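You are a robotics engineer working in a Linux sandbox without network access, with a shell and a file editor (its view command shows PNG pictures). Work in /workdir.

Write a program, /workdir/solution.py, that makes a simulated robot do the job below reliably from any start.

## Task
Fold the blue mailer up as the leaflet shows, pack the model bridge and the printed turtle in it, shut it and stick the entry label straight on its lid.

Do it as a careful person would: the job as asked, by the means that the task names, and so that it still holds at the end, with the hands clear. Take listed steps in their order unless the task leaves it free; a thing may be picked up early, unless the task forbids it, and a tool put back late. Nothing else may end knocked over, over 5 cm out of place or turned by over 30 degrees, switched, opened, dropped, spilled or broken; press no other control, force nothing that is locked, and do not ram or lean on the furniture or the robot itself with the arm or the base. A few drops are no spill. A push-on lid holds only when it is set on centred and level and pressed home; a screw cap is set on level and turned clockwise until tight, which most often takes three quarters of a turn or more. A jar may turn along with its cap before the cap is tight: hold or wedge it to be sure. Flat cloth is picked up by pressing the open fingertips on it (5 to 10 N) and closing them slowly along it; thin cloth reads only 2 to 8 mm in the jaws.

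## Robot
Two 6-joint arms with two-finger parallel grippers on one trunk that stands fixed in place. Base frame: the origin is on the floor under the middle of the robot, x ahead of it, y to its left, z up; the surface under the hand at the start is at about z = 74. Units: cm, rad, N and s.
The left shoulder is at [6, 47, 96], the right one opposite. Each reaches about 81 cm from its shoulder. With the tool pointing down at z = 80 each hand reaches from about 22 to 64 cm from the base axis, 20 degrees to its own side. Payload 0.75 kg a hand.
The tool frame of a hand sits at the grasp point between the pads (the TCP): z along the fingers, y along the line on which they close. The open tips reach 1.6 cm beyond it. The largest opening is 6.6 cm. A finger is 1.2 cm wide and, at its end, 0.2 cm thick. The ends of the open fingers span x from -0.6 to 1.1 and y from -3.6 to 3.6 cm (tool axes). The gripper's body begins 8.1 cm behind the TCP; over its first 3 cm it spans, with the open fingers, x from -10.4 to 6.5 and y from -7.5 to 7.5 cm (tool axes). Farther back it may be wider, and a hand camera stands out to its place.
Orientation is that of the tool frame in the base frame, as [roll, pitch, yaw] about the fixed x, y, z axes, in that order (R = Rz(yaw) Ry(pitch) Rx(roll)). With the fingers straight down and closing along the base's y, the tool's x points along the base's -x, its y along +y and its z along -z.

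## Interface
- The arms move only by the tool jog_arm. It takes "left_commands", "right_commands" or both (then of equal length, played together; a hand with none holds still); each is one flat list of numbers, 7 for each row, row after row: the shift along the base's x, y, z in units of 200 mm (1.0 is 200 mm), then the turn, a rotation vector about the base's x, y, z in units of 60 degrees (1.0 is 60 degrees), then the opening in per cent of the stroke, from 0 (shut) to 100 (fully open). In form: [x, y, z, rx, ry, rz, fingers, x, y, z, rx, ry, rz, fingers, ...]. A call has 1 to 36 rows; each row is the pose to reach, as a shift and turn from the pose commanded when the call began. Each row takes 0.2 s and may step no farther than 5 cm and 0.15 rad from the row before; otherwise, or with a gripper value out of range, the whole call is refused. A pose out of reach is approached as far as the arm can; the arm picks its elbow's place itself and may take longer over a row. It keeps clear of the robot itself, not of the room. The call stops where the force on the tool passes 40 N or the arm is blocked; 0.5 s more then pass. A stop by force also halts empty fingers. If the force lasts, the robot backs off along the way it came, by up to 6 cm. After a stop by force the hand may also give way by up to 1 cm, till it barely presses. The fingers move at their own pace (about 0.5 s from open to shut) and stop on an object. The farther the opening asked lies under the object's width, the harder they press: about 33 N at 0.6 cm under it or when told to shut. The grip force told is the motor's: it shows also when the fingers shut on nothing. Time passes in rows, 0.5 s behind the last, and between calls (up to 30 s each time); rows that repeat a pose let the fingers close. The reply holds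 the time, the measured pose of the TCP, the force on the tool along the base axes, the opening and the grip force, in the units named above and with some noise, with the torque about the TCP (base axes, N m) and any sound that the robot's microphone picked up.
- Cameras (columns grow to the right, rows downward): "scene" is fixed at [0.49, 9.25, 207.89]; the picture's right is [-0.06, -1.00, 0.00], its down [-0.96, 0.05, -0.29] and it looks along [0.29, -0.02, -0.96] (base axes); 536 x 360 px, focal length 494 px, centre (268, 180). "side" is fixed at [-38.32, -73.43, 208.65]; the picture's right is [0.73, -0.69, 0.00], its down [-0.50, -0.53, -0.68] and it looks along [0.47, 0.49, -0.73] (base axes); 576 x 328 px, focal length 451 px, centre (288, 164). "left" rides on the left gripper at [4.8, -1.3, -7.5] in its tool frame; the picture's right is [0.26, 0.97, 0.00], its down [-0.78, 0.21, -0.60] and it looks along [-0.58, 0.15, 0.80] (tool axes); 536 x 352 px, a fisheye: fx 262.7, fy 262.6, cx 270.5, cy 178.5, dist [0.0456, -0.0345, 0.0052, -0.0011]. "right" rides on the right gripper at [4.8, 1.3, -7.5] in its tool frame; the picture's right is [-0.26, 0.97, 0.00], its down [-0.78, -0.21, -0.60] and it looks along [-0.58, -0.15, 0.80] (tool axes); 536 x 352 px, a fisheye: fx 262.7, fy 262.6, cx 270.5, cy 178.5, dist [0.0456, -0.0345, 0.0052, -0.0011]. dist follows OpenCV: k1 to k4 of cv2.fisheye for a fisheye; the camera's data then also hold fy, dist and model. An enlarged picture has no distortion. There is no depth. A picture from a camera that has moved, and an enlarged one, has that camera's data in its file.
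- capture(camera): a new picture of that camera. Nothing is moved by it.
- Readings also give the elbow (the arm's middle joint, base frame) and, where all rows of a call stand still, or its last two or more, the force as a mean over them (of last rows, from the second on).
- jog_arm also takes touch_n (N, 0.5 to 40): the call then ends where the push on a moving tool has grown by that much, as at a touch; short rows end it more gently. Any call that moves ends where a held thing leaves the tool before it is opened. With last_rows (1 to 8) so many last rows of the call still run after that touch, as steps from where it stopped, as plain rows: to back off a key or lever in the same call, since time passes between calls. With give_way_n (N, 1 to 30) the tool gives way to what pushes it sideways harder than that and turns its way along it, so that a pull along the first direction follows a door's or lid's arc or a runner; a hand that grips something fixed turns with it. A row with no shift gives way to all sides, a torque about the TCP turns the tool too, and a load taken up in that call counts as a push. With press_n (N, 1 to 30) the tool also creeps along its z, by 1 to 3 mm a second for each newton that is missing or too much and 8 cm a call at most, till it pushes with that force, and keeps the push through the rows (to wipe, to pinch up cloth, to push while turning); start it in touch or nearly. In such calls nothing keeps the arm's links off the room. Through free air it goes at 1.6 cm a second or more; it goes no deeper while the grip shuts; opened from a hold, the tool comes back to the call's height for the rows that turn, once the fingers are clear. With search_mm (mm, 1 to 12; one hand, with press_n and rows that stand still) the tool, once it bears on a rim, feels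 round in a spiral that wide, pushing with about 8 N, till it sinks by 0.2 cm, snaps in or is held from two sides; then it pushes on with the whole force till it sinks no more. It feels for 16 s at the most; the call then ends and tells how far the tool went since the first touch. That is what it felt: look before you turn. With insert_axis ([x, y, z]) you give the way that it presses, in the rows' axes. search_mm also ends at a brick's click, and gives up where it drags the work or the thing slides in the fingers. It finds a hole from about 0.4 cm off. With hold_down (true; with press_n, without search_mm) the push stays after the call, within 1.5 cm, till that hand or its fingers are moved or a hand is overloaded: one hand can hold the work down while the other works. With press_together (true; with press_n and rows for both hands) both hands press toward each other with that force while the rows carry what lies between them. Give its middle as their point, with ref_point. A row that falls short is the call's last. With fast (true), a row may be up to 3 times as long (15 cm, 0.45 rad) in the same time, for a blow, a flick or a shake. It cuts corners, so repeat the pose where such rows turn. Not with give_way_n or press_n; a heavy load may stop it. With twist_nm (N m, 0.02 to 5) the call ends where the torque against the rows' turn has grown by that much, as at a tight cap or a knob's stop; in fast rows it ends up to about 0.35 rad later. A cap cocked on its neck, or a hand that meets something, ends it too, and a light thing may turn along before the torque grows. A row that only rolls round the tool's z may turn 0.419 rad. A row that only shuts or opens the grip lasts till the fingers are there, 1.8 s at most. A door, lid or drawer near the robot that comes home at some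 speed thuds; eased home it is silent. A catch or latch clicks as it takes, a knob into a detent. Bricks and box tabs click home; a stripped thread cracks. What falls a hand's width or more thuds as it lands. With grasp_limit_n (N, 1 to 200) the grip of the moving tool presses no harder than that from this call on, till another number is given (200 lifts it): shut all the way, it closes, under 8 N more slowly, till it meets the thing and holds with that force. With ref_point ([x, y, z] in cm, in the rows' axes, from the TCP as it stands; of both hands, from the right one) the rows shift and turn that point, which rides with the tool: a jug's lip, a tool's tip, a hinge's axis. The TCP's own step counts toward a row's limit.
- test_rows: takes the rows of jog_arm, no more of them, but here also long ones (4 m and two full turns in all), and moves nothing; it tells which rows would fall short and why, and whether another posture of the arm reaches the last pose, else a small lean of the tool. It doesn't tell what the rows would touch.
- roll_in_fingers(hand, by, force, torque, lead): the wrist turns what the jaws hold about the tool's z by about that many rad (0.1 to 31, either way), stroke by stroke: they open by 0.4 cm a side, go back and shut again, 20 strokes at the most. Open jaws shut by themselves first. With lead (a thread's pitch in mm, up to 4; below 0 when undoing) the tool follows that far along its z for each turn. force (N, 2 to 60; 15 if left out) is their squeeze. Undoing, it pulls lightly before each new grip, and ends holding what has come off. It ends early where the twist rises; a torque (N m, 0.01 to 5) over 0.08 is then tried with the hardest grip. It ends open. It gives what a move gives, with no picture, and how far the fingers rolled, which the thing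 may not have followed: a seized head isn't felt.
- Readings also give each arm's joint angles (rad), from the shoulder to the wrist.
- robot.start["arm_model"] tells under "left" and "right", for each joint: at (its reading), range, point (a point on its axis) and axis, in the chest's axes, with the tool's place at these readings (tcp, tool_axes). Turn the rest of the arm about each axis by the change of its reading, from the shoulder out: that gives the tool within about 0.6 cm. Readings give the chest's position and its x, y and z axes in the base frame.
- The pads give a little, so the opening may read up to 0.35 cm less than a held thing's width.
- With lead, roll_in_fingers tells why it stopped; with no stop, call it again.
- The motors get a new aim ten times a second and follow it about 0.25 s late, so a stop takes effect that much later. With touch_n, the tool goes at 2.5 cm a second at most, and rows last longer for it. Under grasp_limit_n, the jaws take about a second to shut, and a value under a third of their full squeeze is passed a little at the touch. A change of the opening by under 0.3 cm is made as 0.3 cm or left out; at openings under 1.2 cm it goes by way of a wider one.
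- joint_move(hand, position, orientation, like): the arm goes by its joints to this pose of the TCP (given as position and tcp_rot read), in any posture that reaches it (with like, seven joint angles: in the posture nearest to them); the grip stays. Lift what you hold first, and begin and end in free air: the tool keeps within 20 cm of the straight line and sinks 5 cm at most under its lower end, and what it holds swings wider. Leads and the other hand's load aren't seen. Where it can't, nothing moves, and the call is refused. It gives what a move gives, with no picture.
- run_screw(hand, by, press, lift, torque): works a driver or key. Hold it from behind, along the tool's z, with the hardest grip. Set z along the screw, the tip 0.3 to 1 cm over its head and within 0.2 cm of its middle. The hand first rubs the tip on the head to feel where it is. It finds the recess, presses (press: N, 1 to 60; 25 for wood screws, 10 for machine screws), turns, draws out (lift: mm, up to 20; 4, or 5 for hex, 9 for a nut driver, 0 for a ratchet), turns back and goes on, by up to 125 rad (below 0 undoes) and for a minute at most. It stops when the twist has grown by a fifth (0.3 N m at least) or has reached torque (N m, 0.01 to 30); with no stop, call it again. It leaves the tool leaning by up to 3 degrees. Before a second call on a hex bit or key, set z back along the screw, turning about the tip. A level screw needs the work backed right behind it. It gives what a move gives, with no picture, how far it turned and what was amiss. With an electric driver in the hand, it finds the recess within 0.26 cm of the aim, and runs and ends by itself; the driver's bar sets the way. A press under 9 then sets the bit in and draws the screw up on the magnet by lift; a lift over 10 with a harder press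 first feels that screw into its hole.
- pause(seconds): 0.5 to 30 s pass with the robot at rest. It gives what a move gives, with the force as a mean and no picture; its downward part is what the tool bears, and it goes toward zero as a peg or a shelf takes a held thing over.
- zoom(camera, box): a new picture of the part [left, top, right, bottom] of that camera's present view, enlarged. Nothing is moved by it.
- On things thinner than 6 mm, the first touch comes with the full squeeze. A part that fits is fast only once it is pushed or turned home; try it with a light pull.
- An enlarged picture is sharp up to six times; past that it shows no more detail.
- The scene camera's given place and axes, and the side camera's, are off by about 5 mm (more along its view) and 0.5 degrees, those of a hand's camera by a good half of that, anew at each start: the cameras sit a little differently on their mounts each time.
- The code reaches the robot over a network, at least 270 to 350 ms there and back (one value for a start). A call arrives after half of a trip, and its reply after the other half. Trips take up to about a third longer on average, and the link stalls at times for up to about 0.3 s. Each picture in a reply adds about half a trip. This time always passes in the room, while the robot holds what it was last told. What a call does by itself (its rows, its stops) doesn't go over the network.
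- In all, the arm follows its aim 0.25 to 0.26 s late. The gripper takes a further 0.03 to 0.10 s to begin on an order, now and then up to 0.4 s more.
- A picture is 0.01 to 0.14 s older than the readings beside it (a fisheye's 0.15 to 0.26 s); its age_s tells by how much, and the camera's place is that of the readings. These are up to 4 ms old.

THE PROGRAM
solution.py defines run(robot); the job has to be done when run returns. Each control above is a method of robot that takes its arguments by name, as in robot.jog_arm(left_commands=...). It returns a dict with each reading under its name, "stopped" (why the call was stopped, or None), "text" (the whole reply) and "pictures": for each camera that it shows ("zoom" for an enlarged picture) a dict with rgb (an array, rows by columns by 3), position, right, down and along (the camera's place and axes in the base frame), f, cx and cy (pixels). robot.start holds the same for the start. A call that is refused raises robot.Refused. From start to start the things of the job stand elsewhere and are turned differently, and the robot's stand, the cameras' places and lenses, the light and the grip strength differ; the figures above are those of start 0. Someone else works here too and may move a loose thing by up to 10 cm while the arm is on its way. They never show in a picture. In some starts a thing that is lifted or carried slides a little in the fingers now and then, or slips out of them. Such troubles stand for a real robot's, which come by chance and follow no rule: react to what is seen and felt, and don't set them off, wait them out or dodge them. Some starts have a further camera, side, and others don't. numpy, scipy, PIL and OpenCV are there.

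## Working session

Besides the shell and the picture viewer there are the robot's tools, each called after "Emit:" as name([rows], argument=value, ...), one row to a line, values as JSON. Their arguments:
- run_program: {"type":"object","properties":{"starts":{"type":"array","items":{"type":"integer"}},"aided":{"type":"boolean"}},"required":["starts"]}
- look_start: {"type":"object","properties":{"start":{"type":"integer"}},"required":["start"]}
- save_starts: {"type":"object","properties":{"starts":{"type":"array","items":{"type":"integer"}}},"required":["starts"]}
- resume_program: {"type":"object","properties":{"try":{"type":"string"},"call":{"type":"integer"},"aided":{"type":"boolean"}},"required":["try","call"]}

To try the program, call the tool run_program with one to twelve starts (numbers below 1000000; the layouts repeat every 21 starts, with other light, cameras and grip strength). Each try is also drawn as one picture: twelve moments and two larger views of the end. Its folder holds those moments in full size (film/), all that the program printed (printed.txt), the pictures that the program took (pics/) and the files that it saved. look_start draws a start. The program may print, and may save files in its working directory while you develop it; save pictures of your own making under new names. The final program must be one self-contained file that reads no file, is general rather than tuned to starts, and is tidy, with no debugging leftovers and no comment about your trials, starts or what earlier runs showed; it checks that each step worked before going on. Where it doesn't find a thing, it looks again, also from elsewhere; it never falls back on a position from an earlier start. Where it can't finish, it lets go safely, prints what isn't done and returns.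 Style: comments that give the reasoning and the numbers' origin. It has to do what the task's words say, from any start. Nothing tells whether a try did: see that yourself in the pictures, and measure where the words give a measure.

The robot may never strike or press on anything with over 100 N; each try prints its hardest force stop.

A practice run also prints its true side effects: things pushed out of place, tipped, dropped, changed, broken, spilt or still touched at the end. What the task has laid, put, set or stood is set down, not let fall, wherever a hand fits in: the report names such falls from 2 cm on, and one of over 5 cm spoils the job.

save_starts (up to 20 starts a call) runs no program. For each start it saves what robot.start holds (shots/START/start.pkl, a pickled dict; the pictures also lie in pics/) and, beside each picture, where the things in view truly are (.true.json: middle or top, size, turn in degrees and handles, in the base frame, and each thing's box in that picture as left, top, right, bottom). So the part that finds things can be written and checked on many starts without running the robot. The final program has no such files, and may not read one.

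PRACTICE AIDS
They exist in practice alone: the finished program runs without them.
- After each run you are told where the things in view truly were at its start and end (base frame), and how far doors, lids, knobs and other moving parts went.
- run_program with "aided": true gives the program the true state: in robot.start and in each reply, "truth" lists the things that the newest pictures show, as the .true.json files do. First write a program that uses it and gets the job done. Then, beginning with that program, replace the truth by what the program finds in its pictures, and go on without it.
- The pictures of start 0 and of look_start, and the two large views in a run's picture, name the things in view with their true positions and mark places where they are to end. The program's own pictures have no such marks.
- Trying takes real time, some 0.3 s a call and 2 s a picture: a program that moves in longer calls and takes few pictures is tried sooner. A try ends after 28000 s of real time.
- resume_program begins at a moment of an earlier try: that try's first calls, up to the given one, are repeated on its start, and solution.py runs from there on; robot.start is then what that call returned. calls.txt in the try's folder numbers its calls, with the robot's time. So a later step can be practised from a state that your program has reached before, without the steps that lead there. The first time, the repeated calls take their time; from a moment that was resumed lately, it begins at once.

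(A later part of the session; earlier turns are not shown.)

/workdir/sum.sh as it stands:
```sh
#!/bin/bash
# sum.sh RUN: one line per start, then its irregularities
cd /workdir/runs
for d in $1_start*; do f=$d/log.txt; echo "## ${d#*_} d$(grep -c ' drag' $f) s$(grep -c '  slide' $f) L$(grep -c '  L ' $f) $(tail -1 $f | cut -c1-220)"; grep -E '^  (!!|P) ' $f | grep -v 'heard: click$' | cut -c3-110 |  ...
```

Emit:
run_program(starts=[78,79,80,81,82,83,84,85,87,89,90,95], aided=true)

```text
start 78: the program ran to its end; ended at 1288 s after 551 calls; force stops 0; side effects: none; picture: runs/113_start78/film.png
truly, at the start (base frame, cm): blue mailer middle [31.4, 3.0, 74.1], turned -90.0 degrees; model bridge middle [40.3, 29.0, 74.9], turned 64.0 degrees; blue mailer inside top [31.8, 3.0, 74.3], turned -90.0 degrees; printed turtle middle [52.0, 28.6, 74.8], turned -155.0 degrees; entry label middle [45.5, -19.0, 81.5], turned -125.0 degrees; blue mailer left inner wall middle [31.2, 21.0, 74.1], turned to -0.0 degrees (shut 90.0, open 0.0); blue mailer left wall top middle [31.3, 17.9, 74.1], turned to -0.0 degrees (shut 90.0, open 0.0); blue mailer left back ear middle [38.6, 13.6, 74.1], turned to 0.0 degrees (shut 90.0, open 0.0); blue mailer left outer wall middle [31.3, 14.7, 74.1], turned to -0.0 degrees (shut 90.0, open 0.0); blue mailer left lid wing middle [46.1, 12.9, 74.1], turned to 0.0 degrees (shut 90.0, open 0.0); blue mailer right back ear middle [38.8, -7.4, 74.1], turned to 0.0 degrees (shut 90.0, open 0.0); blue mailer right outer wall middle [31.5, -8.7, 74.1], turned to -0.0 degrees (shut 90.0, open 0.0); blue mailer right wall top middle [31.5, -11.9, 74.1], turned to -0.0 degrees (shut 90.0, open 0.0); blue mailer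 back wall middle [38.9, 3.1, 74.1], turned to -0.0 degrees (shut 90.0, open 0.0); blue mailer left front ear middle [23.9, 13.4, 74.1], turned to -0.0 degrees (shut 90.0, open 0.0); blue mailer right inner wall middle [31.5, -15.0, 74.1], turned to -0.0 degrees (shut 90.0, open 0.0)
truly, at the end (base frame, cm): blue mailer middle [38.2, 2.8, 74.1], turned -105.0 degrees; model bridge middle [38.9, 5.4, 75.2], turned 75.0 degrees; blue mailer inside top [38.6, 2.7, 74.3], turned -105.0 degrees; printed turtle middle [36.9, -0.6, 75.1], turned 163.0 degrees; entry label middle [37.7, 1.2, 79.8], turned -106.0 degrees; label feeder middle [49.4, -21.8, 77.7], turned -125.0 degrees; blue mailer left wall top middle [40.4, 11.0, 79.9], turned to 89.9 degrees (shut 90.0, open 0.0); blue mailer left front ear middle [37.8, 11.7, 76.9], turned to 89.4 degrees (shut 90.0, open 0.0)
truly, parts that move: blue mailer left inner wall turns from 90 (shut) to 0 (open) degrees: -0 at the start, -0 to 132.4 on the way, 89.4 at the end; blue mailer left wall top turns from 90 (shut) to 0 (open) degrees: -0 at the start, -0.1 to 91.7 on the way, 89.9 at the end; blue mailer left back ear turns from 90 (shut) to 0 (open) degrees: 0 at the start, -77.5 to 155.6 on the way, 89.4 at the end; blue mailer left outer wall turns from 90 (shut) to 0 (open) degrees: -0 at the start, -0.1 to 90.5 on the way, 89.5 at the end; blue mailer left lid wing turns from 90 (shut) to 0 (open) degrees: 0 at the start, 0 to 150.4 on the way, 88.9 at the end; blue mailer right back ear turns from 90 (shut) to 0 (open) degrees: 0 at the start, -76 to 164.4 on the way, 89.4 at the end; blue mailer right outer wall turns from 90 (shut) to 0 (open) degrees: -0 at the start, -0 to 90.5 on the way, 89.5 at the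 end; blue mailer right wall top turns from 90 (shut) to 0 (open) degrees: -0 at the start, -0.2 to 92.7 on the way, 91.1 at the end

start 79: the program ran to its end; ended at 1232 s after 535 calls; force stops 0; side effects: none; picture: runs/113_start79/film.png
truly, at the start (base frame, cm): blue mailer middle [33.4, -4.8, 74.1], turned -92.0 degrees; model bridge middle [43.3, 13.5, 74.9], turned -117.0 degrees; blue mailer inside top [33.8, -4.8, 74.3], turned -92.0 degrees; printed turtle middle [46.2, 24.2, 74.8], turned -172.0 degrees; entry label middle [45.3, -29.4, 81.5], turned -119.0 degrees; blue mailer right outer wall middle [33.1, -16.5, 74.1], turned to -0.0 degrees (shut 90.0, open 0.0); blue mailer right front ear middle [25.8, -15.1, 74.1], turned to -0.0 degrees (shut 90.0, open 0.0); blue mailer right back ear middle [40.4, -15.6, 74.1], turned to 0.0 degrees (shut 90.0, open 0.0); blue mailer right wall top middle [33.0, -19.7, 74.1], turned to -0.0 degrees (shut 90.0, open 0.0); blue mailer front wall middle [26.0, -4.6, 74.1], turned to 0.0 degrees (shut 90.0, open 0.0); blue mailer back wall middle [40.9, -5.1, 74.1], turned to -0.0 degrees (shut 90.0, open 0.0); blue mailer right inner wall middle [32.9, -22.8, 74.1], turned to -0.0 degrees (shut 90.0, open 0.0); blue mailer left inner wall middle [34.0, 13.1, 74.1], turned to -0.0 degrees (shut 90.0, open 0.0); blue mailer left wall top middle [33.9, 10.0, 74.1], turned to -0.0 degrees (shut 90.0, open 0.0); blue mailer right lid wing middle [47.9, -15.0, 74.1], turned to 0.0 degrees (shut 90.0, open 0.0); blue mailer left outer wall middle [33.8, 6.9, 74.1], turned to -0.0 degrees (shut 90.0, open 0.0)
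truly, at the end (base frame, cm): blue mailer middle [39.1, -4.3, 74.1], turned -91.0 degrees; model bridge middle [39.3, -1.6, 75.2], turned 90.0 degrees; blue mailer inside top [39.5, -4.3, 74.3], turned -91.0 degrees; printed turtle middle [39.8, -7.9, 75.1], turned -2.0 degrees; entry label middle [39.0, -6.0, 79.8], turned -91.0 degrees; label feeder middle [49.5, -31.8, 77.7], turned -119.0 degrees; blue mailer right wall top middle [39.1, -12.8, 79.8], turned to 91.4 degrees (shut 90.0, open 0.0); blue mailer right front ear middle [36.4, -12.8, 76.9], turned to 89.4 degrees (shut 90.0, open 0.0); blue mailer right outer wall middle [39.1, -13.2, 77.0], turned to 89.5 degrees (shut 90.0, open 0.0); blue mailer right inner wall middle [39.1, -12.4, 77.1], turned to 87.9 degrees (shut 90.0, open 0.0); blue mailer right lid wing middle [39.2, -12.0, 77.6], turned to 91.2 degrees (shut 90.0, open 0.0)
truly, parts that move: blue mailer right outer wall turns from 90 (shut) to 0 (open) degrees: -0 at the start, -0 to 90.5 on the way, 89.5 at the end; blue mailer right front ear turns from 90 (shut) to 0 (open) degrees: -0 at the start, -28.5 to 157.4 on the way, 89.4 at the end; blue mailer right back ear turns from 90 (shut) to 0 (open) degrees: 0 at the start, -76.8 to 156 on the way, 89.4 at the end; blue mailer right wall top turns from 90 (shut) to 0 (open) degrees: -0 at the start, -0.2 to 92.6 on the way, 91.4 at the end; blue mailer front wall turns from 90 (shut) to 0 (open) degrees: 0 at the start, 0 to 148.8 on the way, 89.1 at the end; blue mailer back wall turns from 90 (shut) to 0 (open) degrees: -0 at the start, -0 to 160.8 on the way, 91.3 at the end; blue mailer right inner wall turns from 90 (shut) to 0 (open) degrees: -0 at the start, -0 to 105.7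 on the way, 87.9 at the end; blue mailer left inner wall turns from 90 (shut) to 0 (open) degrees: -0 at the start, -0 to 110.5 on the way, 86.9 at the end

start 80: the program ran to its end; ended at 1265 s after 534 calls; force stops 0; side effects: none; picture: runs/113_start80/film.png
truly, at the start (base frame, cm): blue mailer middle [39.4, 3.1, 74.1], turned -65.0 degrees; model bridge middle [64.3, 27.1, 74.9], turned -36.0 degrees; blue mailer inside top [39.8, 3.3, 74.3], turned -65.0 degrees; printed turtle middle [34.6, 30.2, 74.8], turned -130.0 degrees; entry label middle [54.4, -20.8, 81.5], turned -79.0 degrees; blue mailer right front ear middle [37.2, -9.5, 74.1], turned to -0.0 degrees (shut 90.0, open 0.0); blue mailer front wall middle [32.6, 0.0, 74.1], turned to 0.0 degrees (shut 90.0, open 0.0); blue mailer right outer wall middle [44.3, -7.5, 74.1], turned to -0.0 degrees (shut 90.0, open 0.0); blue mailer right wall top middle [45.7, -10.4, 74.1], turned to -0.0 degrees (shut 90.0, open 0.0); blue mailer right inner wall middle [47.0, -13.2, 74.1], turned to -0.0 degrees (shut 90.0, open 0.0); blue mailer left inner wall middle [31.9, 19.4, 74.1], turned to -0.0 degrees (shut 90.0, open 0.0); blue mailer right back ear middle [50.5, -3.3, 74.1], turned to 0.0 degrees (shut 90.0, open 0.0); blue mailer left wall top middle [33.2, 16.6, 74.1], turned to -0.0 degrees (shut 90.0, open 0.0); blue mailer left outer wall middle [34.5, 13.7, 74.1], turned to -0.0 degrees (shut 90.0, open 0.0); blue mailer left back ear middle [41.7, 15.7, 74.1], turned to 0.0 degrees (shut 90.0, open 0.0); blue mailer left front ear middle [28.3, 9.5, 74.1], turned to -0.0 degrees (shut 90.0, open 0.0)
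truly, at the end (base frame, cm): blue mailer middle [38.5, -1.4, 74.1], turned -101.0 degrees; model bridge middle [39.4, 1.2, 75.2], turned -101.0 degrees; blue mailer inside top [38.9, -1.4, 74.3], turned -101.0 degrees; printed turtle middle [37.8, -4.7, 75.1], turned 167.0 degrees; entry label middle [38.1, -3.2, 79.8], turned -100.0 degrees; blue mailer right wall top middle [37.0, -9.7, 79.8], turned to 91.9 degrees (shut 90.0, open 0.0)
truly, parts that move: blue mailer right front ear turns from 90 (shut) to 0 (open) degrees: -0 at the start, -20.4 to 154.7 on the way, 89.4 at the end; blue mailer front wall turns from 90 (shut) to 0 (open) degrees: 0 at the start, 0 to 145.6 on the way, 89.1 at the end; blue mailer right outer wall turns from 90 (shut) to 0 (open) degrees: -0 at the start, -0 to 90.5 on the way, 89.5 at the end; blue mailer right wall top turns from 90 (shut) to 0 (open) degrees: -0 at the start, -0.1 to 93.6 on the way, 91.9 at the end; blue mailer right inner wall turns from 90 (shut) to 0 (open) degrees: -0 at the start, -0 to 110.6 on the way, 87.4 at the end; blue mailer left inner wall turns from 90 (shut) to 0 (open) degrees: -0 at the start, -0 to 101.6 on the way, 86.6 at the end; blue mailer right back ear turns from 90 (shut) to 0 (open) degrees: 0 at the start, -77.2 to 162.3 on the way, 89.4 at the end; blue mailer left wall top turns from 90 (shut) to 0 (open) degrees: -0 at the start, -0.2 to 98.5 on the way, 92.7 at the end

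start 81: the program ran to its end; ended at 1272 s after 558 calls; force stops 0; side effects: none; picture: runs/113_start81/film.png
truly, at the start (base frame, cm): blue mailer middle [39.8, 17.8, 74.1], turned -107.0 degrees; model bridge middle [55.5, 33.5, 74.9], turned -151.0 degrees; blue mailer inside top [40.2, 17.7, 74.3], turned -107.0 degrees; printed turtle middle [40.5, 44.3, 74.8], turned -52.0 degrees; entry label middle [46.5, -22.8, 81.5], turned -66.0 degrees; blue mailer right inner wall middle [34.5, 0.6, 74.1], turned to -0.0 degrees (shut 90.0, open 0.0); blue mailer right wall top middle [35.5, 3.5, 74.1], turned to -0.0 degrees (shut 90.0, open 0.0); blue mailer right outer wall middle [36.4, 6.6, 74.1], turned to -0.0 degrees (shut 90.0, open 0.0); blue mailer right back ear middle [43.8, 5.6, 74.1], turned to 0.0 degrees (shut 90.0, open 0.0); blue mailer right front ear middle [29.7, 9.9, 74.1], turned to -0.0 degrees (shut 90.0, open 0.0); blue mailer right lid wing middle [51.1, 4.1, 74.1], turned to 0.0 degrees (shut 90.0, open 0.0); label feeder middle [50.8, -20.8, 77.7], turned -66.0 degrees; blue mailer back wall middle [47.0, 15.6, 74.1], turned to -0.0 degrees (shut 90.0, open 0.0); blue mailer front wall middle [32.7, 20.0, 74.1], turned to 0.0 degrees (shut 90.0, open 0.0); blue mailer left front ear middle [35.9, 30.0, 74.1], turned to -0.0 degrees (shut 90.0, open 0.0); blue mailer lid middle [54.0, 13.4, 74.1], turned to -0.0 degrees (shut 90.0, open 0.0)
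truly, at the end (base frame, cm): blue mailer middle [37.4, -0.4, 74.1], turned -101.0 degrees; model bridge middle [38.0, 2.3, 75.2], turned 79.0 degrees; blue mailer inside top [37.8, -0.5, 74.3], turned -101.0 degrees; printed turtle middle [36.3, -3.8, 75.1], turned 168.0 degrees; entry label middle [37.3, -2.3, 79.8], turned -100.0 degrees; label feeder middle [50.8, -20.8, 77.7], turned -66.0 degrees
truly, parts that move: blue mailer right inner wall turns from 90 (shut) to 0 (open) degrees: -0 at the start, -0 to 111.1 on the way, 87.5 at the end; blue mailer right wall top turns from 90 (shut) to 0 (open) degrees: -0 at the start, -0.2 to 93.4 on the way, 91.8 at the end; blue mailer right outer wall turns from 90 (shut) to 0 (open) degrees: -0 at the start, -0 to 90.5 on the way, 89.5 at the end; blue mailer right back ear turns from 90 (shut) to 0 (open) degrees: 0 at the start, -76.6 to 163.5 on the way, 89.4 at the end; blue mailer right front ear turns from 90 (shut) to 0 (open) degrees: -0 at the start, -12.1 to 154.7 on the way, 89.4 at the end; blue mailer right lid wing turns from 90 (shut) to 0 (open) degrees: 0 at the start, -6.1 to 150.6 on the way, 89.6 at the end; blue mailer back wall turns from 90 (shut) to 0 (open) degrees: -0 at the start, -0 to 161 on the way, 91.3 at the end; blue mailer front wall turns from 90 (shut) to 0 (open) degrees: 0 at the start, 0 to 142.3 on the way, 89.1 at the end

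start 82: the program ran to its end; ended at 1221 s after 527 calls; force stops 0; side effects: none; picture: runs/113_start82/film.png
truly, at the start (base frame, cm): blue mailer middle [36.9, 4.8, 74.1], turned -91.0 degrees; model bridge middle [38.9, 35.0, 74.9], turned 71.0 degrees; blue mailer inside top [37.3, 4.8, 74.3], turned -91.0 degrees; printed turtle middle [52.4, 36.6, 74.8], turned 14.0 degrees; entry label middle [50.8, -24.1, 81.5], turned -113.0 degrees; blue mailer right outer wall middle [36.7, -6.9, 74.1], turned to -0.0 degrees (shut 90.0, open 0.0); blue mailer right front ear middle [29.3, -5.5, 74.1], turned to -0.0 degrees (shut 90.0, open 0.0); blue mailer right wall top middle [36.6, -10.1, 74.1], turned to -0.0 degrees (shut 90.0, open 0.0); blue mailer right inner wall middle [36.5, -13.2, 74.1], turned to -0.0 degrees (shut 90.0, open 0.0); blue mailer right back ear middle [44.0, -5.8, 74.1], turned to 0.0 degrees (shut 90.0, open 0.0); blue mailer front wall middle [29.4, 5.0, 74.1], turned to 0.0 degrees (shut 90.0, open 0.0); blue mailer left inner wall middle [37.2, 22.8, 74.1], turned to -0.0 degrees (shut 90.0, open 0.0); blue mailer back wall middle [44.4, 4.7, 74.1], turned to -0.0 degrees (shut 90.0, open 0.0); blue mailer left wall top middle [37.2, 19.7, 74.1], turned to -0.0 degrees (shut 90.0, open 0.0); blue mailer left back ear middle [44.4, 15.2, 74.1], turned to 0.0 degrees (shut 90.0, open 0.0); blue mailer left outer wall middle [37.1, 16.5, 74.1], turned to -0.0 degrees (shut 90.0, open 0.0)
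truly, at the end (base frame, cm): blue mailer middle [38.5, -4.6, 74.1], turned -92.0 degrees; model bridge middle [38.9, -1.8, 75.2], turned -92.0 degrees; blue mailer inside top [38.9, -4.6, 74.3], turned -92.0 degrees; printed turtle middle [39.4, -8.3, 75.1], turned -3.0 degrees; entry label middle [38.4, -6.3, 79.8], turned -92.0 degrees; label feeder middle [55.3, -25.9, 77.7], turned -113.0 degrees; blue mailer right wall top middle [38.3, -13.1, 79.8], turned to 91.0 degrees (shut 90.0, open 0.0); blue mailer right front ear middle [35.6, -13.0, 76.9], turned to 89.4 degrees (shut 90.0, open 0.0); blue mailer right outer wall middle [38.3, -13.4, 77.0], turned to 89.5 degrees (shut 90.0, open 0.0); blue mailer right inner wall middle [38.3, -12.7, 77.1], turned to 88.3 degrees (shut 90.0, open 0.0); blue mailer right lid wing middle [38.5, -12.2, 77.6], turned to 91.7 degrees (shut 90.0, open 0.0); blue mailer right back ear middle [40.9, -13.1, 76.8], turned to 89.4 degrees (shut 90.0, open 0.0)
truly, parts that move: blue mailer right outer wall turns from 90 (shut) to 0 (open) degrees: -0 at the start, -0 to 90.5 on the way, 89.5 at the end; blue mailer right front ear turns from 90 (shut) to 0 (open) degrees: -0 at the start, -22.1 to 155.9 on the way, 89.4 at the end; blue mailer right wall top turns from 90 (shut) to 0 (open) degrees: -0 at the start, -0.1 to 92.2 on the way, 91 at the end; blue mailer right inner wall turns from 90 (shut) to 0 (open) degrees: -0 at the start, -0 to 107.2 on the way, 88.3 at the end; blue mailer right back ear turns from 90 (shut) to 0 (open) degrees: 0 at the start, -76.8 to 158.2 on the way, 89.4 at the end; blue mailer front wall turns from 90 (shut) to 0 (open) degrees: 0 at the start, 0 to 146.1 on the way, 89.1 at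 the end; blue mailer left inner wall turns from 90 (shut) to 0 (open) degrees: -0 at the start, -0 to 110.3 on the way, 86.7 at the end; blue mailer back wall turns from 90 (shut) to 0 (open) degrees: -0 at the start, -0 to 160.9 on the way, 91.3 at the end

start 83: the program ran to its end; ended at 1222 s after 527 calls; force stops 0; side effects: none; picture: runs/113_start83/film.png
truly, at the start (base frame, cm): blue mailer middle [32.6, -7.4, 74.1], turned -93.0 degrees; model bridge middle [28.2, 28.3, 74.9], turned 95.0 degrees; blue mailer inside top [33.0, -7.4, 74.3], turned -93.0 degrees; printed turtle middle [58.2, 18.2, 74.8], turned 46.0 degrees; entry label middle [48.5, -33.5, 81.5], turned -55.0 degrees; blue mailer right back ear middle [39.4, -18.3, 74.1], turned to 0.0 degrees (shut 90.0, open 0.0); blue mailer right outer wall middle [32.0, -19.1, 74.1], turned to -0.0 degrees (shut 90.0, open 0.0); blue mailer back wall middle [40.1, -7.8, 74.1], turned to -0.0 degrees (shut 90.0, open 0.0); blue mailer right lid wing middle [46.9, -17.9, 74.1], turned to 0.0 degrees (shut 90.0, open 0.0); blue mailer right wall top middle [31.8, -22.3, 74.1], turned to -0.0 degrees (shut 90.0, open 0.0); blue mailer lid middle [47.4, -8.2, 74.1], turned to -0.0 degrees (shut 90.0, open 0.0); blue mailer right inner wall middle [31.7, -25.4, 74.1], turned to -0.0 degrees (shut 90.0, open 0.0); blue mailer right front ear middle [24.7, -17.5, 74.1], turned to -0.0 degrees (shut 90.0, open 0.0); blue mailer left inner wall middle [33.5, 10.6, 74.1], turned to -0.0 degrees (shut 90.0, open 0.0); blue mailer left wall top middle [33.4, 7.5, 74.1], turned to -0.0 degrees (shut 90.0, open 0.0); blue mailer front wall middle [25.1, -7.0, 74.1], turned to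 0.0 degrees (shut 90.0, open 0.0)
truly, at the end (base frame, cm): blue mailer middle [38.9, -1.1, 74.1], turned -101.0 degrees; model bridge middle [39.7, 1.6, 75.2], turned 80.0 degrees; blue mailer inside top [39.3, -1.2, 74.3], turned -101.0 degrees; printed turtle middle [39.4, -4.7, 75.1], turned -14.0 degrees; entry label middle [38.8, -2.9, 79.8], turned -100.0 degrees; label feeder middle [52.5, -30.7, 77.7], turned -55.0 degrees
truly, parts that move: blue mailer right back ear turns from 90 (shut) to 0 (open) degrees: 0 at the start, -77.1 to 159.2 on the way, 89.4 at the end; blue mailer right outer wall turns from 90 (shut) to 0 (open) degrees: -0 at the start, -0.1 to 90.5 on the way, 89.5 at the end; blue mailer back wall turns from 90 (shut) to 0 (open) degrees: -0 at the start, -0 to 160.9 on the way, 91.3 at the end; blue mailer right lid wing turns from 90 (shut) to 0 (open) degrees: 0 at the start, -6 to 151.3 on the way, 88.9 at the end; blue mailer right wall top turns from 90 (shut) to 0 (open) degrees: -0 at the start, -0.1 to 92.1 on the way, 89.8 at the end; blue mailer lid turns from 90 (shut) to 0 (open) degrees: -0 at the start, -98.8 to 91.5 on the way, 91.5 at the end; blue mailer right inner wall turns from 90 (shut) to 0 (open) degrees: -0 at the start, -0 to 129.1 on the way, 89.4 at the end; blue mailer right front ear turns from 90 (shut) to 0 (open) degrees: -0 at the start, -27.8 to 160.1 on the way, 89.4 at the end

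start 84: the program ran to its end; ended at 1201 s after 529 calls; force stops 1, the hardest at 44 N; side effects: none; picture: runs/113_start84/film.png
truly, at the start (base frame, cm): blue mailer middle [30.5, 4.3, 74.1], turned -100.0 degrees; model bridge middle [44.1, 23.2, 74.9], turned -120.0 degrees; blue mailer inside top [30.9, 4.2, 74.3], turned -100.0 degrees; printed turtle middle [40.2, 38.0, 74.8], turned 129.0 degrees; entry label middle [48.7, -19.2, 81.5], turned -116.0 degrees; blue mailer left inner wall middle [33.5, 22.0, 74.1], turned to -0.0 degrees (shut 90.0, open 0.0); blue mailer left wall top middle [32.9, 19.0, 74.1], turned to -0.0 degrees (shut 90.0, open 0.0); blue mailer left outer wall middle [32.4, 15.8, 74.1], turned to -0.0 degrees (shut 90.0, open 0.0); blue mailer right outer wall middle [28.6, -7.2, 74.1], turned to -0.0 degrees (shut 90.0, open 0.0); blue mailer left back ear middle [39.5, 13.4, 74.1], turned to 0.0 degrees (shut 90.0, open 0.0); blue mailer right wall top middle [28.0, -10.4, 74.1], turned to -0.0 degrees (shut 90.0, open 0.0); blue mailer right front ear middle [21.5, -4.8, 74.1], turned to -0.0 degrees (shut 90.0, open 0.0); blue mailer right inner wall middle [27.5, -13.4, 74.1], turned to -0.0 degrees (shut 90.0, open 0.0); blue mailer right back ear middle [36.0, -7.3, 74.1], turned to 0.0 degrees (shut 90.0, open 0.0); blue mailer left front ear middle [25.0, 15.9, 74.1], turned to -0.0 degrees (shut 90.0, open 0.0); blue mailer front wall middle [23.1, 5.5, 74.1], turned to 0.0 degrees (shut 90.0, open 0.0)
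truly, at the end (base frame, cm): blue mailer middle [38.4, -1.7, 74.1], turned -103.0 degrees; model bridge middle [39.4, 0.9, 75.2], turned -102.0 degrees; blue mailer inside top [38.8, -1.8, 74.3], turned -103.0 degrees; printed turtle middle [38.6, -5.5, 75.1], turned -14.0 degrees; entry label middle [37.8, -3.4, 79.8], turned -103.0 degrees; label feeder middle [53.0, -21.3, 77.7], turned -116.0 degrees; blue mailer right wall top middle [36.5, -10.0, 79.9], turned to 89.3 degrees (shut 90.0, open 0.0)
truly, parts that move: blue mailer left inner wall turns from 90 (shut) to 0 (open) degrees: -0 at the start, -0 to 132.7 on the way, 87.1 at the end; blue mailer left wall top turns from 90 (shut) to 0 (open) degrees: -0 at the start, -0.1 to 94.1 on the way, 92.2 at the end; blue mailer left outer wall turns from 90 (shut) to 0 (open) degrees: -0 at the start, -0.1 to 90.6 on the way, 89.5 at the end; blue mailer right outer wall turns from 90 (shut) to 0 (open) degrees: -0 at the start, -0.1 to 90.5 on the way, 89.5 at the end; blue mailer left back ear turns from 90 (shut) to 0 (open) degrees: 0 at the start, -78.4 to 139.7 on the way, 89.4 at the end; blue mailer right wall top turns from 90 (shut) to 0 (open) degrees: -0 at the start, -0.2 to 91.3 on the way, 89.3 at the end; blue mailer right front ear turns from 90 (shut) to 0 (open) degrees: -0 at the start, -14.2 to 159.2 on the way, 89.4 at the end; blue mailer right inner wall turns from 90 (shut) to 0 (open) degrees: -0 at the start, -0 to 128 on the way, 90 at the end

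start 85: the program ran to its end; ended at 1264 s after 584 calls; force stops 0; side effects: none; picture: runs/113_start85/film.png
truly, at the start (base frame, cm): blue mailer middle [43.6, 2.9, 74.1], turned 15.0 degrees; model bridge middle [54.3, 33.3, 74.9], turned -18.0 degrees; blue mailer inside top [43.5, 3.3, 74.3], turned 15.0 degrees; printed turtle middle [37.1, 40.2, 74.8], turned -168.0 degrees; entry label middle [49.6, -11.8, 81.5], turned -110.0 degrees; blue mailer left inner wall middle [26.2, -1.6, 74.1], turned to -0.0 degrees (shut 90.0, open 0.0); blue mailer left wall top middle [29.2, -0.8, 74.1], turned to -0.0 degrees (shut 90.0, open 0.0); blue mailer left outer wall middle [32.3, 0.0, 74.1], turned to -0.0 degrees (shut 90.0, open 0.0); blue mailer left front ear middle [35.3, -6.8, 74.1], turned to -0.0 degrees (shut 90.0, open 0.0); blue mailer tuck flap middle [38.1, 24.1, 74.1], turned to -0.0 degrees (shut 90.0, open 0.0); blue mailer left back ear middle [31.6, 7.4, 74.1], turned to 0.0 degrees (shut 90.0, open 0.0); blue mailer right lid wing middle [49.3, 19.7, 74.1], turned to 0.0 degrees (shut 90.0, open 0.0); blue mailer front wall middle [45.5, -4.3, 74.1], turned to 0.0 degrees (shut 90.0, open 0.0); blue mailer lid middle [39.9, 17.3, 74.1], turned to -0.0 degrees (shut 90.0, open 0.0); blue mailer left lid wing middle [30.5, 14.8, 74.1], turned to 0.0 degrees (shut 90.0, open 0.0); blue mailer back wall middle [41.7, 10.2, 74.1], turned to -0.0 degrees (shut 90.0, open 0.0)
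truly, at the end (base frame, cm): blue mailer middle [36.2, 2.4, 74.1], turned -51.0 degrees; model bridge middle [34.1, 5.7, 75.2], turned 129.0 degrees; blue mailer inside top [36.5, 2.7, 74.3], turned -51.0 degrees; printed turtle middle [37.8, 1.0, 75.1], turned -133.0 degrees; entry label middle [49.6, -11.8, 81.5], turned -110.0 degrees; blue mailer left lid wing middle [33.1, 9.9, 84.2], turned to 88.2 degrees (shut 90.0, open 0.0)
truly, parts that move: blue mailer left inner wall turns from 90 (shut) to 0 (open) degrees: -0 at the start, -0 to 99.2 on the way, 86.4 at the end; blue mailer left wall top turns from 90 (shut) to 0 (open) degrees: -0 at the start, -0.2 to 98 on the way, 92.9 at the end; blue mailer left outer wall turns from 90 (shut) to 0 (open) degrees: -0 at the start, -0 to 90.4 on the way, 89.5 at the end; blue mailer left front ear turns from 90 (shut) to 0 (open) degrees: -0 at the start, -12.5 to 157.8 on the way, 89.4 at the end; blue mailer tuck flap turns from 90 (shut) to 0 (open) degrees: -0 at the start, -0.2 to 101.9 on the way, 54.1 at the end; blue mailer left back ear turns from 90 (shut) to 0 (open) degrees: 0 at the start, -77.4 to 154.8 on the way, 89.4 at the end; blue mailer right lid wing turns from 90 (shut) to 0 (open) degrees: 0 at the start, -6.6 to 152.7 on the way, 90.2 at the end; blue mailer front wall turns from 90 (shut) to 0 (open) degrees: 0 at the start, 0 to 142.4 on the way, 90.1 at the end

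start 87: the program ran to its end; ended at 1267 s after 561 calls; force stops 0; side effects: none; picture: runs/113_start87/film.png
truly, at the start (base frame, cm): blue mailer middle [35.5, 7.8, 74.1], turned -142.0 degrees; model bridge middle [29.6, 33.8, 74.9], turned -147.0 degrees; blue mailer inside top [35.7, 7.5, 74.3], turned -142.0 degrees; printed turtle middle [44.0, 40.8, 74.8], turned 110.0 degrees; entry label middle [37.4, -26.1, 81.5], turned -115.0 degrees; blue mailer left front ear middle [39.1, 20.1, 74.1], turned to -0.0 degrees (shut 90.0, open 0.0); blue mailer front wall middle [30.8, 13.6, 74.1], turned to 0.0 degrees (shut 90.0, open 0.0); blue mailer left outer wall middle [44.6, 15.1, 74.1], turned to -0.0 degrees (shut 90.0, open 0.0); blue mailer left wall top middle [47.1, 17.0, 74.1], turned to -0.0 degrees (shut 90.0, open 0.0); blue mailer left inner wall middle [49.5, 19.0, 74.1], turned to -0.0 degrees (shut 90.0, open 0.0); blue mailer right back ear middle [31.8, -4.5, 74.1], turned to 0.0 degrees (shut 90.0, open 0.0); blue mailer right outer wall middle [26.3, 0.5, 74.1], turned to -0.0 degrees (shut 90.0, open 0.0); blue mailer right wall top middle [23.8, -1.5, 74.1], turned to -0.0 degrees (shut 90.0, open 0.0); blue mailer right inner wall middle [21.4, -3.4, 74.1], turned to -0.0 degrees (shut 90.0, open 0.0); blue mailer right lid wing middle [37.0, -9.9, 74.1], turned to 0.0 degrees (shut 90.0, open 0.0); blue mailer right front ear middle [22.7, 7.0, 74.1], turned to -0.0 degrees (shut 90.0, open 0.0)
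truly, at the end (base frame, cm): blue mailer middle [31.9, -2.0, 74.1], turned -95.0 degrees; model bridge middle [32.3, 1.6, 75.2], turned 84.0 degrees; blue mailer inside top [32.3, -2.0, 74.3], turned -95.0 degrees; printed turtle middle [30.8, -5.8, 75.1], turned 177.0 degrees; entry label middle [37.4, -26.1, 81.5], turned -115.0 degrees; label feeder middle [41.7, -28.2, 77.7], turned -115.0 degrees; blue mailer right lid wing middle [33.5, -9.9, 84.2], turned to 89.0 degrees (shut 90.0, open 0.0); blue mailer right wall top middle [31.2, -10.5, 79.8], turned to 90.9 degrees (shut 90.0, open 0.0); blue mailer right outer wall middle [31.1, -10.8, 77.0], turned to 89.5 degrees (shut 90.0, open 0.0); blue mailer right front ear middle [28.5, -10.2, 76.8], turned to 89.4 degrees (shut 90.0, open 0.0); blue mailer right back ear middle [33.8, -10.7, 76.8], turned to 89.4 degrees (shut 90.0, open 0.0); blue mailer right inner wall middle [31.2, -10.1, 77.1], turned to 88.4 degrees (shut 90.0, open 0.0)
truly, parts that move: blue mailer left front ear turns from 90 (shut) to 0 (open) degrees: -0 at the start, -18.6 to 155.5 on the way, 89.4 at the end; blue mailer front wall turns from 90 (shut) to 0 (open) degrees: 0 at the start, 0 to 144.8 on the way, 90 at the end; blue mailer left outer wall turns from 90 (shut) to 0 (open) degrees: -0 at the start, -0 to 90.4 on the way, 89.5 at the end; blue mailer left wall top turns from 90 (shut) to 0 (open) degrees: -0 at the start, -0.1 to 95.1 on the way, 91.7 at the end; blue mailer left inner wall turns from 90 (shut) to 0 (open) degrees: -0 at the start, -0 to 101.9 on the way, 87.6 at the end; blue mailer right back ear turns from 90 (shut) to 0 (open) degrees: 0 at the start, -77.6 to 156.4 on the way, 89.4 at the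 end; blue mailer right outer wall turns from 90 (shut) to 0 (open) degrees: -0 at the start, -0 to 90.5 on the way, 89.5 at the end; blue mailer right wall top turns from 90 (shut) to 0 (open) degrees: -0 at the start, -0.1 to 92.5 on the way, 90.9 at the end

start 89: the program ran to its end; ended at 1681 s after 727 calls; force stops 0; side effects: none; picture: runs/113_start89/film.png
truly, at the start (base frame, cm): blue mailer middle [38.4, 15.2, 74.1], turned 102.0 degrees; model bridge middle [47.6, 39.3, 74.9], turned 4.0 degrees; blue mailer inside top [38.0, 15.1, 74.3], turned 102.0 degrees; printed turtle middle [21.9, 32.7, 74.8], turned -99.0 degrees; entry label middle [43.3, -12.6, 81.5], turned -79.0 degrees; blue mailer left lid wing middle [25.8, 2.6, 74.1], turned to 0.0 degrees (shut 90.0, open 0.0); blue mailer left back ear middle [33.3, 3.4, 74.1], turned to 0.0 degrees (shut 90.0, open 0.0); blue mailer lid middle [23.8, 12.1, 74.1], turned to -0.0 degrees (shut 90.0, open 0.0); blue mailer back wall middle [31.0, 13.6, 74.1], turned to -0.0 degrees (shut 90.0, open 0.0); blue mailer left outer wall middle [40.7, 3.7, 74.1], turned to -0.0 degrees (shut 90.0, open 0.0); blue mailer tuck flap middle [17.0, 10.7, 74.1], turned to -0.0 degrees (shut 90.0, open 0.0); blue mailer left wall top middle [41.4, 0.6, 74.1], turned to -0.0 degrees (shut 90.0, open 0.0); blue mailer left inner wall middle [42.0, -2.4, 74.1], turned to -0.0 degrees (shut 90.0, open 0.0); blue mailer right lid wing middle [21.9, 21.7, 74.1], turned to 0.0 degrees (shut 90.0, open 0.0); blue mailer left front ear middle [47.7, 6.4, 74.1], turned to -0.0 degrees (shut 90.0, open 0.0); blue mailer right inner wall middle [34.7, 32.8, 74.1], turned to -0.0 degrees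 (shut 90.0, open 0.0)
truly, at the end (base frame, cm): blue mailer middle [38.6, 5.6, 74.1], turned -114.0 degrees; model bridge middle [39.6, 8.0, 75.2], turned -113.0 degrees; blue mailer inside top [39.0, 5.5, 74.3], turned -114.0 degrees; printed turtle middle [36.4, 2.8, 75.1], turned 154.0 degrees; entry label middle [37.9, 3.8, 79.8], turned -115.0 degrees; blue mailer left front ear middle [39.7, 14.5, 76.9], turned to 89.4 degrees (shut 90.0, open 0.0); blue mailer left wall top middle [42.1, 13.4, 79.8], turned to 92.3 degrees (shut 90.0, open 0.0); blue mailer left outer wall middle [42.3, 13.7, 77.0], turned to 89.5 degrees (shut 90.0, open 0.0); blue mailer left inner wall middle [42.0, 13.0, 77.1], turned to 87.0 degrees (shut 90.0, open 0.0); blue mailer left lid wing middle [42.0, 12.6, 77.6], turned to 88.9 degrees (shut 90.0, open 0.0)
truly, parts that move: blue mailer left lid wing turns from 90 (shut) to 0 (open) degrees: 0 at the start, -0.3 to 151.3 on the way, 88.9 at the end; blue mailer left back ear turns from 90 (shut) to 0 (open) degrees: 0 at the start, -77.8 to 154.4 on the way, 89.4 at the end; blue mailer lid turns from 90 (shut) to 0 (open) degrees: -0 at the start, -98.6 to 91.5 on the way, 91.5 at the end; blue mailer back wall turns from 90 (shut) to 0 (open) degrees: -0 at the start, -0.1 to 160.8 on the way, 91.3 at the end; blue mailer left outer wall turns from 90 (shut) to 0 (open) degrees: -0 at the start, -0.1 to 90.5 on the way, 89.5 at the end; blue mailer tuck flap turns from 90 (shut) to 0 (open) degrees: -0 at the start, -0 to 127.6 on the way, 88 at the end; blue mailer left wall top turns from 90 (shut) to 0 (open) degrees: -0 at the start, -0.2 to 94.3 on the way, 92.3 at the end; blue mailer left inner wall turns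 from 90 (shut) to 0 (open) degrees: -0 at the start, -0 to 132.5 on the way, 87 at the end

start 90: the program ran to its end; ended at 1199 s after 527 calls; force stops 0; side effects: none; picture: runs/113_start90/film.png
truly, at the start (base frame, cm): blue mailer middle [24.8, 0.6, 74.1], turned -90.0 degrees; model bridge middle [27.5, 27.4, 74.9], turned -2.0 degrees; blue mailer inside top [25.2, 0.6, 74.3], turned -90.0 degrees; printed turtle middle [38.5, 21.4, 74.8], turned 166.0 degrees; entry label middle [38.9, -32.6, 81.5], turned -86.0 degrees; blue mailer right lid wing middle [39.7, -9.1, 74.1], turned to 0.0 degrees (shut 90.0, open 0.0); blue mailer right back ear middle [32.2, -9.9, 74.1], turned to 0.0 degrees (shut 90.0, open 0.0); blue mailer lid middle [39.6, 0.7, 74.1], turned to -0.0 degrees (shut 90.0, open 0.0); blue mailer right outer wall middle [24.8, -11.1, 74.1], turned to -0.0 degrees (shut 90.0, open 0.0); blue mailer right wall top middle [24.9, -14.3, 74.1], turned to -0.0 degrees (shut 90.0, open 0.0); blue mailer tuck flap middle [46.6, 0.7, 74.1], turned to -0.0 degrees (shut 90.0, open 0.0); blue mailer back wall middle [32.3, 0.6, 74.1], turned to -0.0 degrees (shut 90.0, open 0.0); blue mailer right inner wall middle [24.9, -17.4, 74.1], turned to -0.0 degrees (shut 90.0, open 0.0); label feeder middle [43.7, -32.2, 77.7], turned -86.0 degrees; blue mailer right front ear middle [17.5, -10.0, 74.1], turned to -0.0 degrees (shut 90.0, open 0.0); blue mailer left lid wing middle [39.5, 10.4, 74.1], turned to 0.0 degrees (shut 90.0, open 0.0)
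truly, at the end (base frame, cm): blue mailer middle [37.8, -4.3, 74.1], turned -93.0 degrees; model bridge middle [38.1, -1.7, 75.2], turned 88.0 degrees; blue mailer inside top [38.2, -4.3, 74.3], turned -93.0 degrees; printed turtle middle [37.2, -7.9, 75.1], turned 176.0 degrees; entry label middle [37.2, -6.0, 79.8], turned -92.0 degrees; label feeder middle [43.7, -32.2, 77.7], turned -86.0 degrees; blue mailer right wall top middle [37.4, -12.8, 79.8], turned to 90.6 degrees (shut 90.0, open 0.0); blue mailer right front ear middle [34.7, -12.6, 76.9], turned to 89.4 degrees (shut 90.0, open 0.0); blue mailer right outer wall middle [37.4, -13.1, 77.0], turned to 89.5 degrees (shut 90.0, open 0.0); blue mailer right inner wall middle [37.4, -12.4, 77.1], turned to 88.7 degrees (shut 90.0, open 0.0); blue mailer right lid wing middle [37.6, -11.9, 77.6], turned to 90.4 degrees (shut 90.0, open 0.0); blue mailer right back ear middle [40.0, -12.9, 76.8], turned to 89.4 degrees (shut 90.0, open 0.0)
truly, parts that move: blue mailer right lid wing turns from 90 (shut) to 0 (open) degrees: 0 at the start, -7.2 to 152 on the way, 90.4 at the end; blue mailer right back ear turns from 90 (shut) to 0 (open) degrees: 0 at the start, -76.8 to 157.3 on the way, 89.4 at the end; blue mailer lid turns from 90 (shut) to 0 (open) degrees: -0 at the start, -98.9 to 91.5 on the way, 91.5 at the end; blue mailer right outer wall turns from 90 (shut) to 0 (open) degrees: -0 at the start, -0 to 90.5 on the way, 89.5 at the end; blue mailer right wall top turns from 90 (shut) to 0 (open) degrees: -0 at the start, -0.2 to 92.4 on the way, 90.6 at the end; blue mailer tuck flap turns from 90 (shut) to 0 (open) degrees: -0 at the start, -0 to 121.7 on the way, 88 at the end; blue mailer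 back wall turns from 90 (shut) to 0 (open) degrees: -0 at the start, -0 to 160.9 on the way, 91.3 at the end; blue mailer right inner wall turns from 90 (shut) to 0 (open) degrees: -0 at the start, -0 to 110.5 on the way, 88.7 at the end

start 95: the program ran to its end; ended at 1347 s after 589 calls; force stops 0; side effects: none; picture: runs/113_start95/film.png
truly, at the start (base frame, cm): blue mailer middle [42.2, 7.8, 74.1], turned 46.0 degrees; model bridge middle [53.2, 36.7, 74.9], turned 54.0 degrees; blue mailer inside top [42.0, 8.1, 74.3], turned 46.0 degrees; printed turtle middle [62.5, 12.3, 74.8], turned -155.0 degrees; entry label middle [47.5, -19.5, 81.5], turned -125.0 degrees; blue mailer left inner wall middle [29.8, -5.2, 74.1], turned to 0.0 degrees (shut 90.0, open 0.0); blue mailer left wall top middle [31.9, -2.9, 74.1], turned to -0.0 degrees (shut 90.0, open 0.0); blue mailer left front ear middle [40.3, -4.9, 74.1], turned to -0.0 degrees (shut 90.0, open 0.0); blue mailer left outer wall middle [34.1, -0.6, 74.1], turned to -0.0 degrees (shut 90.0, open 0.0); blue mailer right lid wing middle [38.3, 25.1, 74.1], turned to 0.0 degrees (shut 90.0, open 0.0); blue mailer right back ear middle [44.2, 20.5, 74.1], turned to 0.0 degrees (shut 90.0, open 0.0); blue mailer left back ear middle [29.7, 5.3, 74.1], turned to 0.0 degrees (shut 90.0, open 0.0); label feeder middle [51.4, -22.2, 77.7], turned -125.0 degrees; blue mailer right inner wall middle [54.7, 20.8, 74.1], turned to -0.0 degrees (shut 90.0, open 0.0); blue mailer right wall top middle [52.6, 18.5, 74.1], turned to -0.0 degrees (shut 90.0, open 0.0); blue mailer front wall middle [47.6, 2.6, 74.1], turned to 0.0 degrees (shut 90.0, open 0.0)
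truly, at the end (base frame, cm): blue mailer middle [39.7, -1.9, 74.1], turned -101.0 degrees; model bridge middle [40.2, 0.7, 75.2], turned -101.0 degrees; blue mailer inside top [40.1, -2.0, 74.3], turned -101.0 degrees; printed turtle middle [40.0, -5.6, 75.1], turned -11.0 degrees; entry label middle [39.6, -3.7, 79.8], turned -101.0 degrees; label feeder middle [51.4, -22.2, 77.7], turned -125.0 degrees; blue mailer right wall top middle [38.1, -10.3, 79.9], turned to 89.0 degrees (shut 90.0, open 0.0)
truly, parts that move: blue mailer left inner wall turns from 90 (shut) to 0 (open) degrees: 0 at the start, 0 to 131.8 on the way, 88.7 at the end; blue mailer left wall top turns from 90 (shut) to 0 (open) degrees: -0 at the start, -0.1 to 91.5 on the way, 90.5 at the end; blue mailer left front ear turns from 90 (shut) to 0 (open) degrees: -0 at the start, -10.3 to 159.4 on the way, 89.4 at the end; blue mailer left outer wall turns from 90 (shut) to 0 (open) degrees: -0 at the start, -0.1 to 90.5 on the way, 89.5 at the end; blue mailer right lid wing turns from 90 (shut) to 0 (open) degrees: 0 at the start, -6.6 to 152.9 on the way, 90.9 at the end; blue mailer right back ear turns from 90 (shut) to 0 (open) degrees: 0 at the start, -77.2 to 165.9 on the way, 89.4 at the end; blue mailer left back ear turns from 90 (shut) to 0 (open) degrees: 0 at the start, -78.5 to 154.2 on the way, 89.4 at the end; blue mailer right inner wall turns from 90 (shut) to 0 (open) degrees: -0 at the start, -0 to 128.9 on the way, 90.2 at the end
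```

```bash
cd /workdir && ./sum.sh 113 8 | grep -v 'held thing left'
```

```text
## start78 d2 s6 L18 == 14: call 551, 1287 s sim, 1830 real
P 373 Once more: a hand was stopped on its way.
## start79 d2 s4 L19 == 14: call 535, 1231 s sim, 1703 real
P 50 Once more: a hand was stopped on its way.
P 58 Once more: a hand was stopped on its way.
## start80 d4 s6 L18 == 14: call 534, 1263 s sim, 1801 real
## start81 d3 s8 L19 == 14: call 558, 1271 s sim, 1820 real
## start82 d3 s7 L18 == 14: call 527, 1219 s sim, 1696 real
## start83 d2 s4 L20 == 14: call 527, 1220 s sim, 1754 real
## start84 d2 s6 L18 == 14: call 529, 1200 s sim, 1684 real
!! 433 stopped in row 23 (right hand): FORCE at 44 N 
## start85 d4 s5 L19 FAIL 14 stick the label on 584 Trouble('the label is not on the lid') stick_label:2204
P 570 Once more: the hands find no hold by which to slide the blank.
P 576 Once more: the hands find no hold by which to slide the blank.
P 581 Once more: the hands find no hold by which to slide the blank.
## start87 d3 s10 L19 FAIL 14 stick the label on 561 Trouble('the label is not on the lid') stick_label:2204
P 547 Once more: the hands find no hold by which to slide the blank.
P 553 Once more: the hands find no hold by which to slide the blank.
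P 558 Once more: the hands find no hold by which to slide the blank.
## start89 d3 s13 L20 == 14: call 727, 1680 s sim, 2423 real
## start90 d2 s7 L19 == 14: call 527, 1198 s sim, 1752 real
## start95 d3 s8 L18 == 14: call 589, 1346 s sim, 1927 real
```

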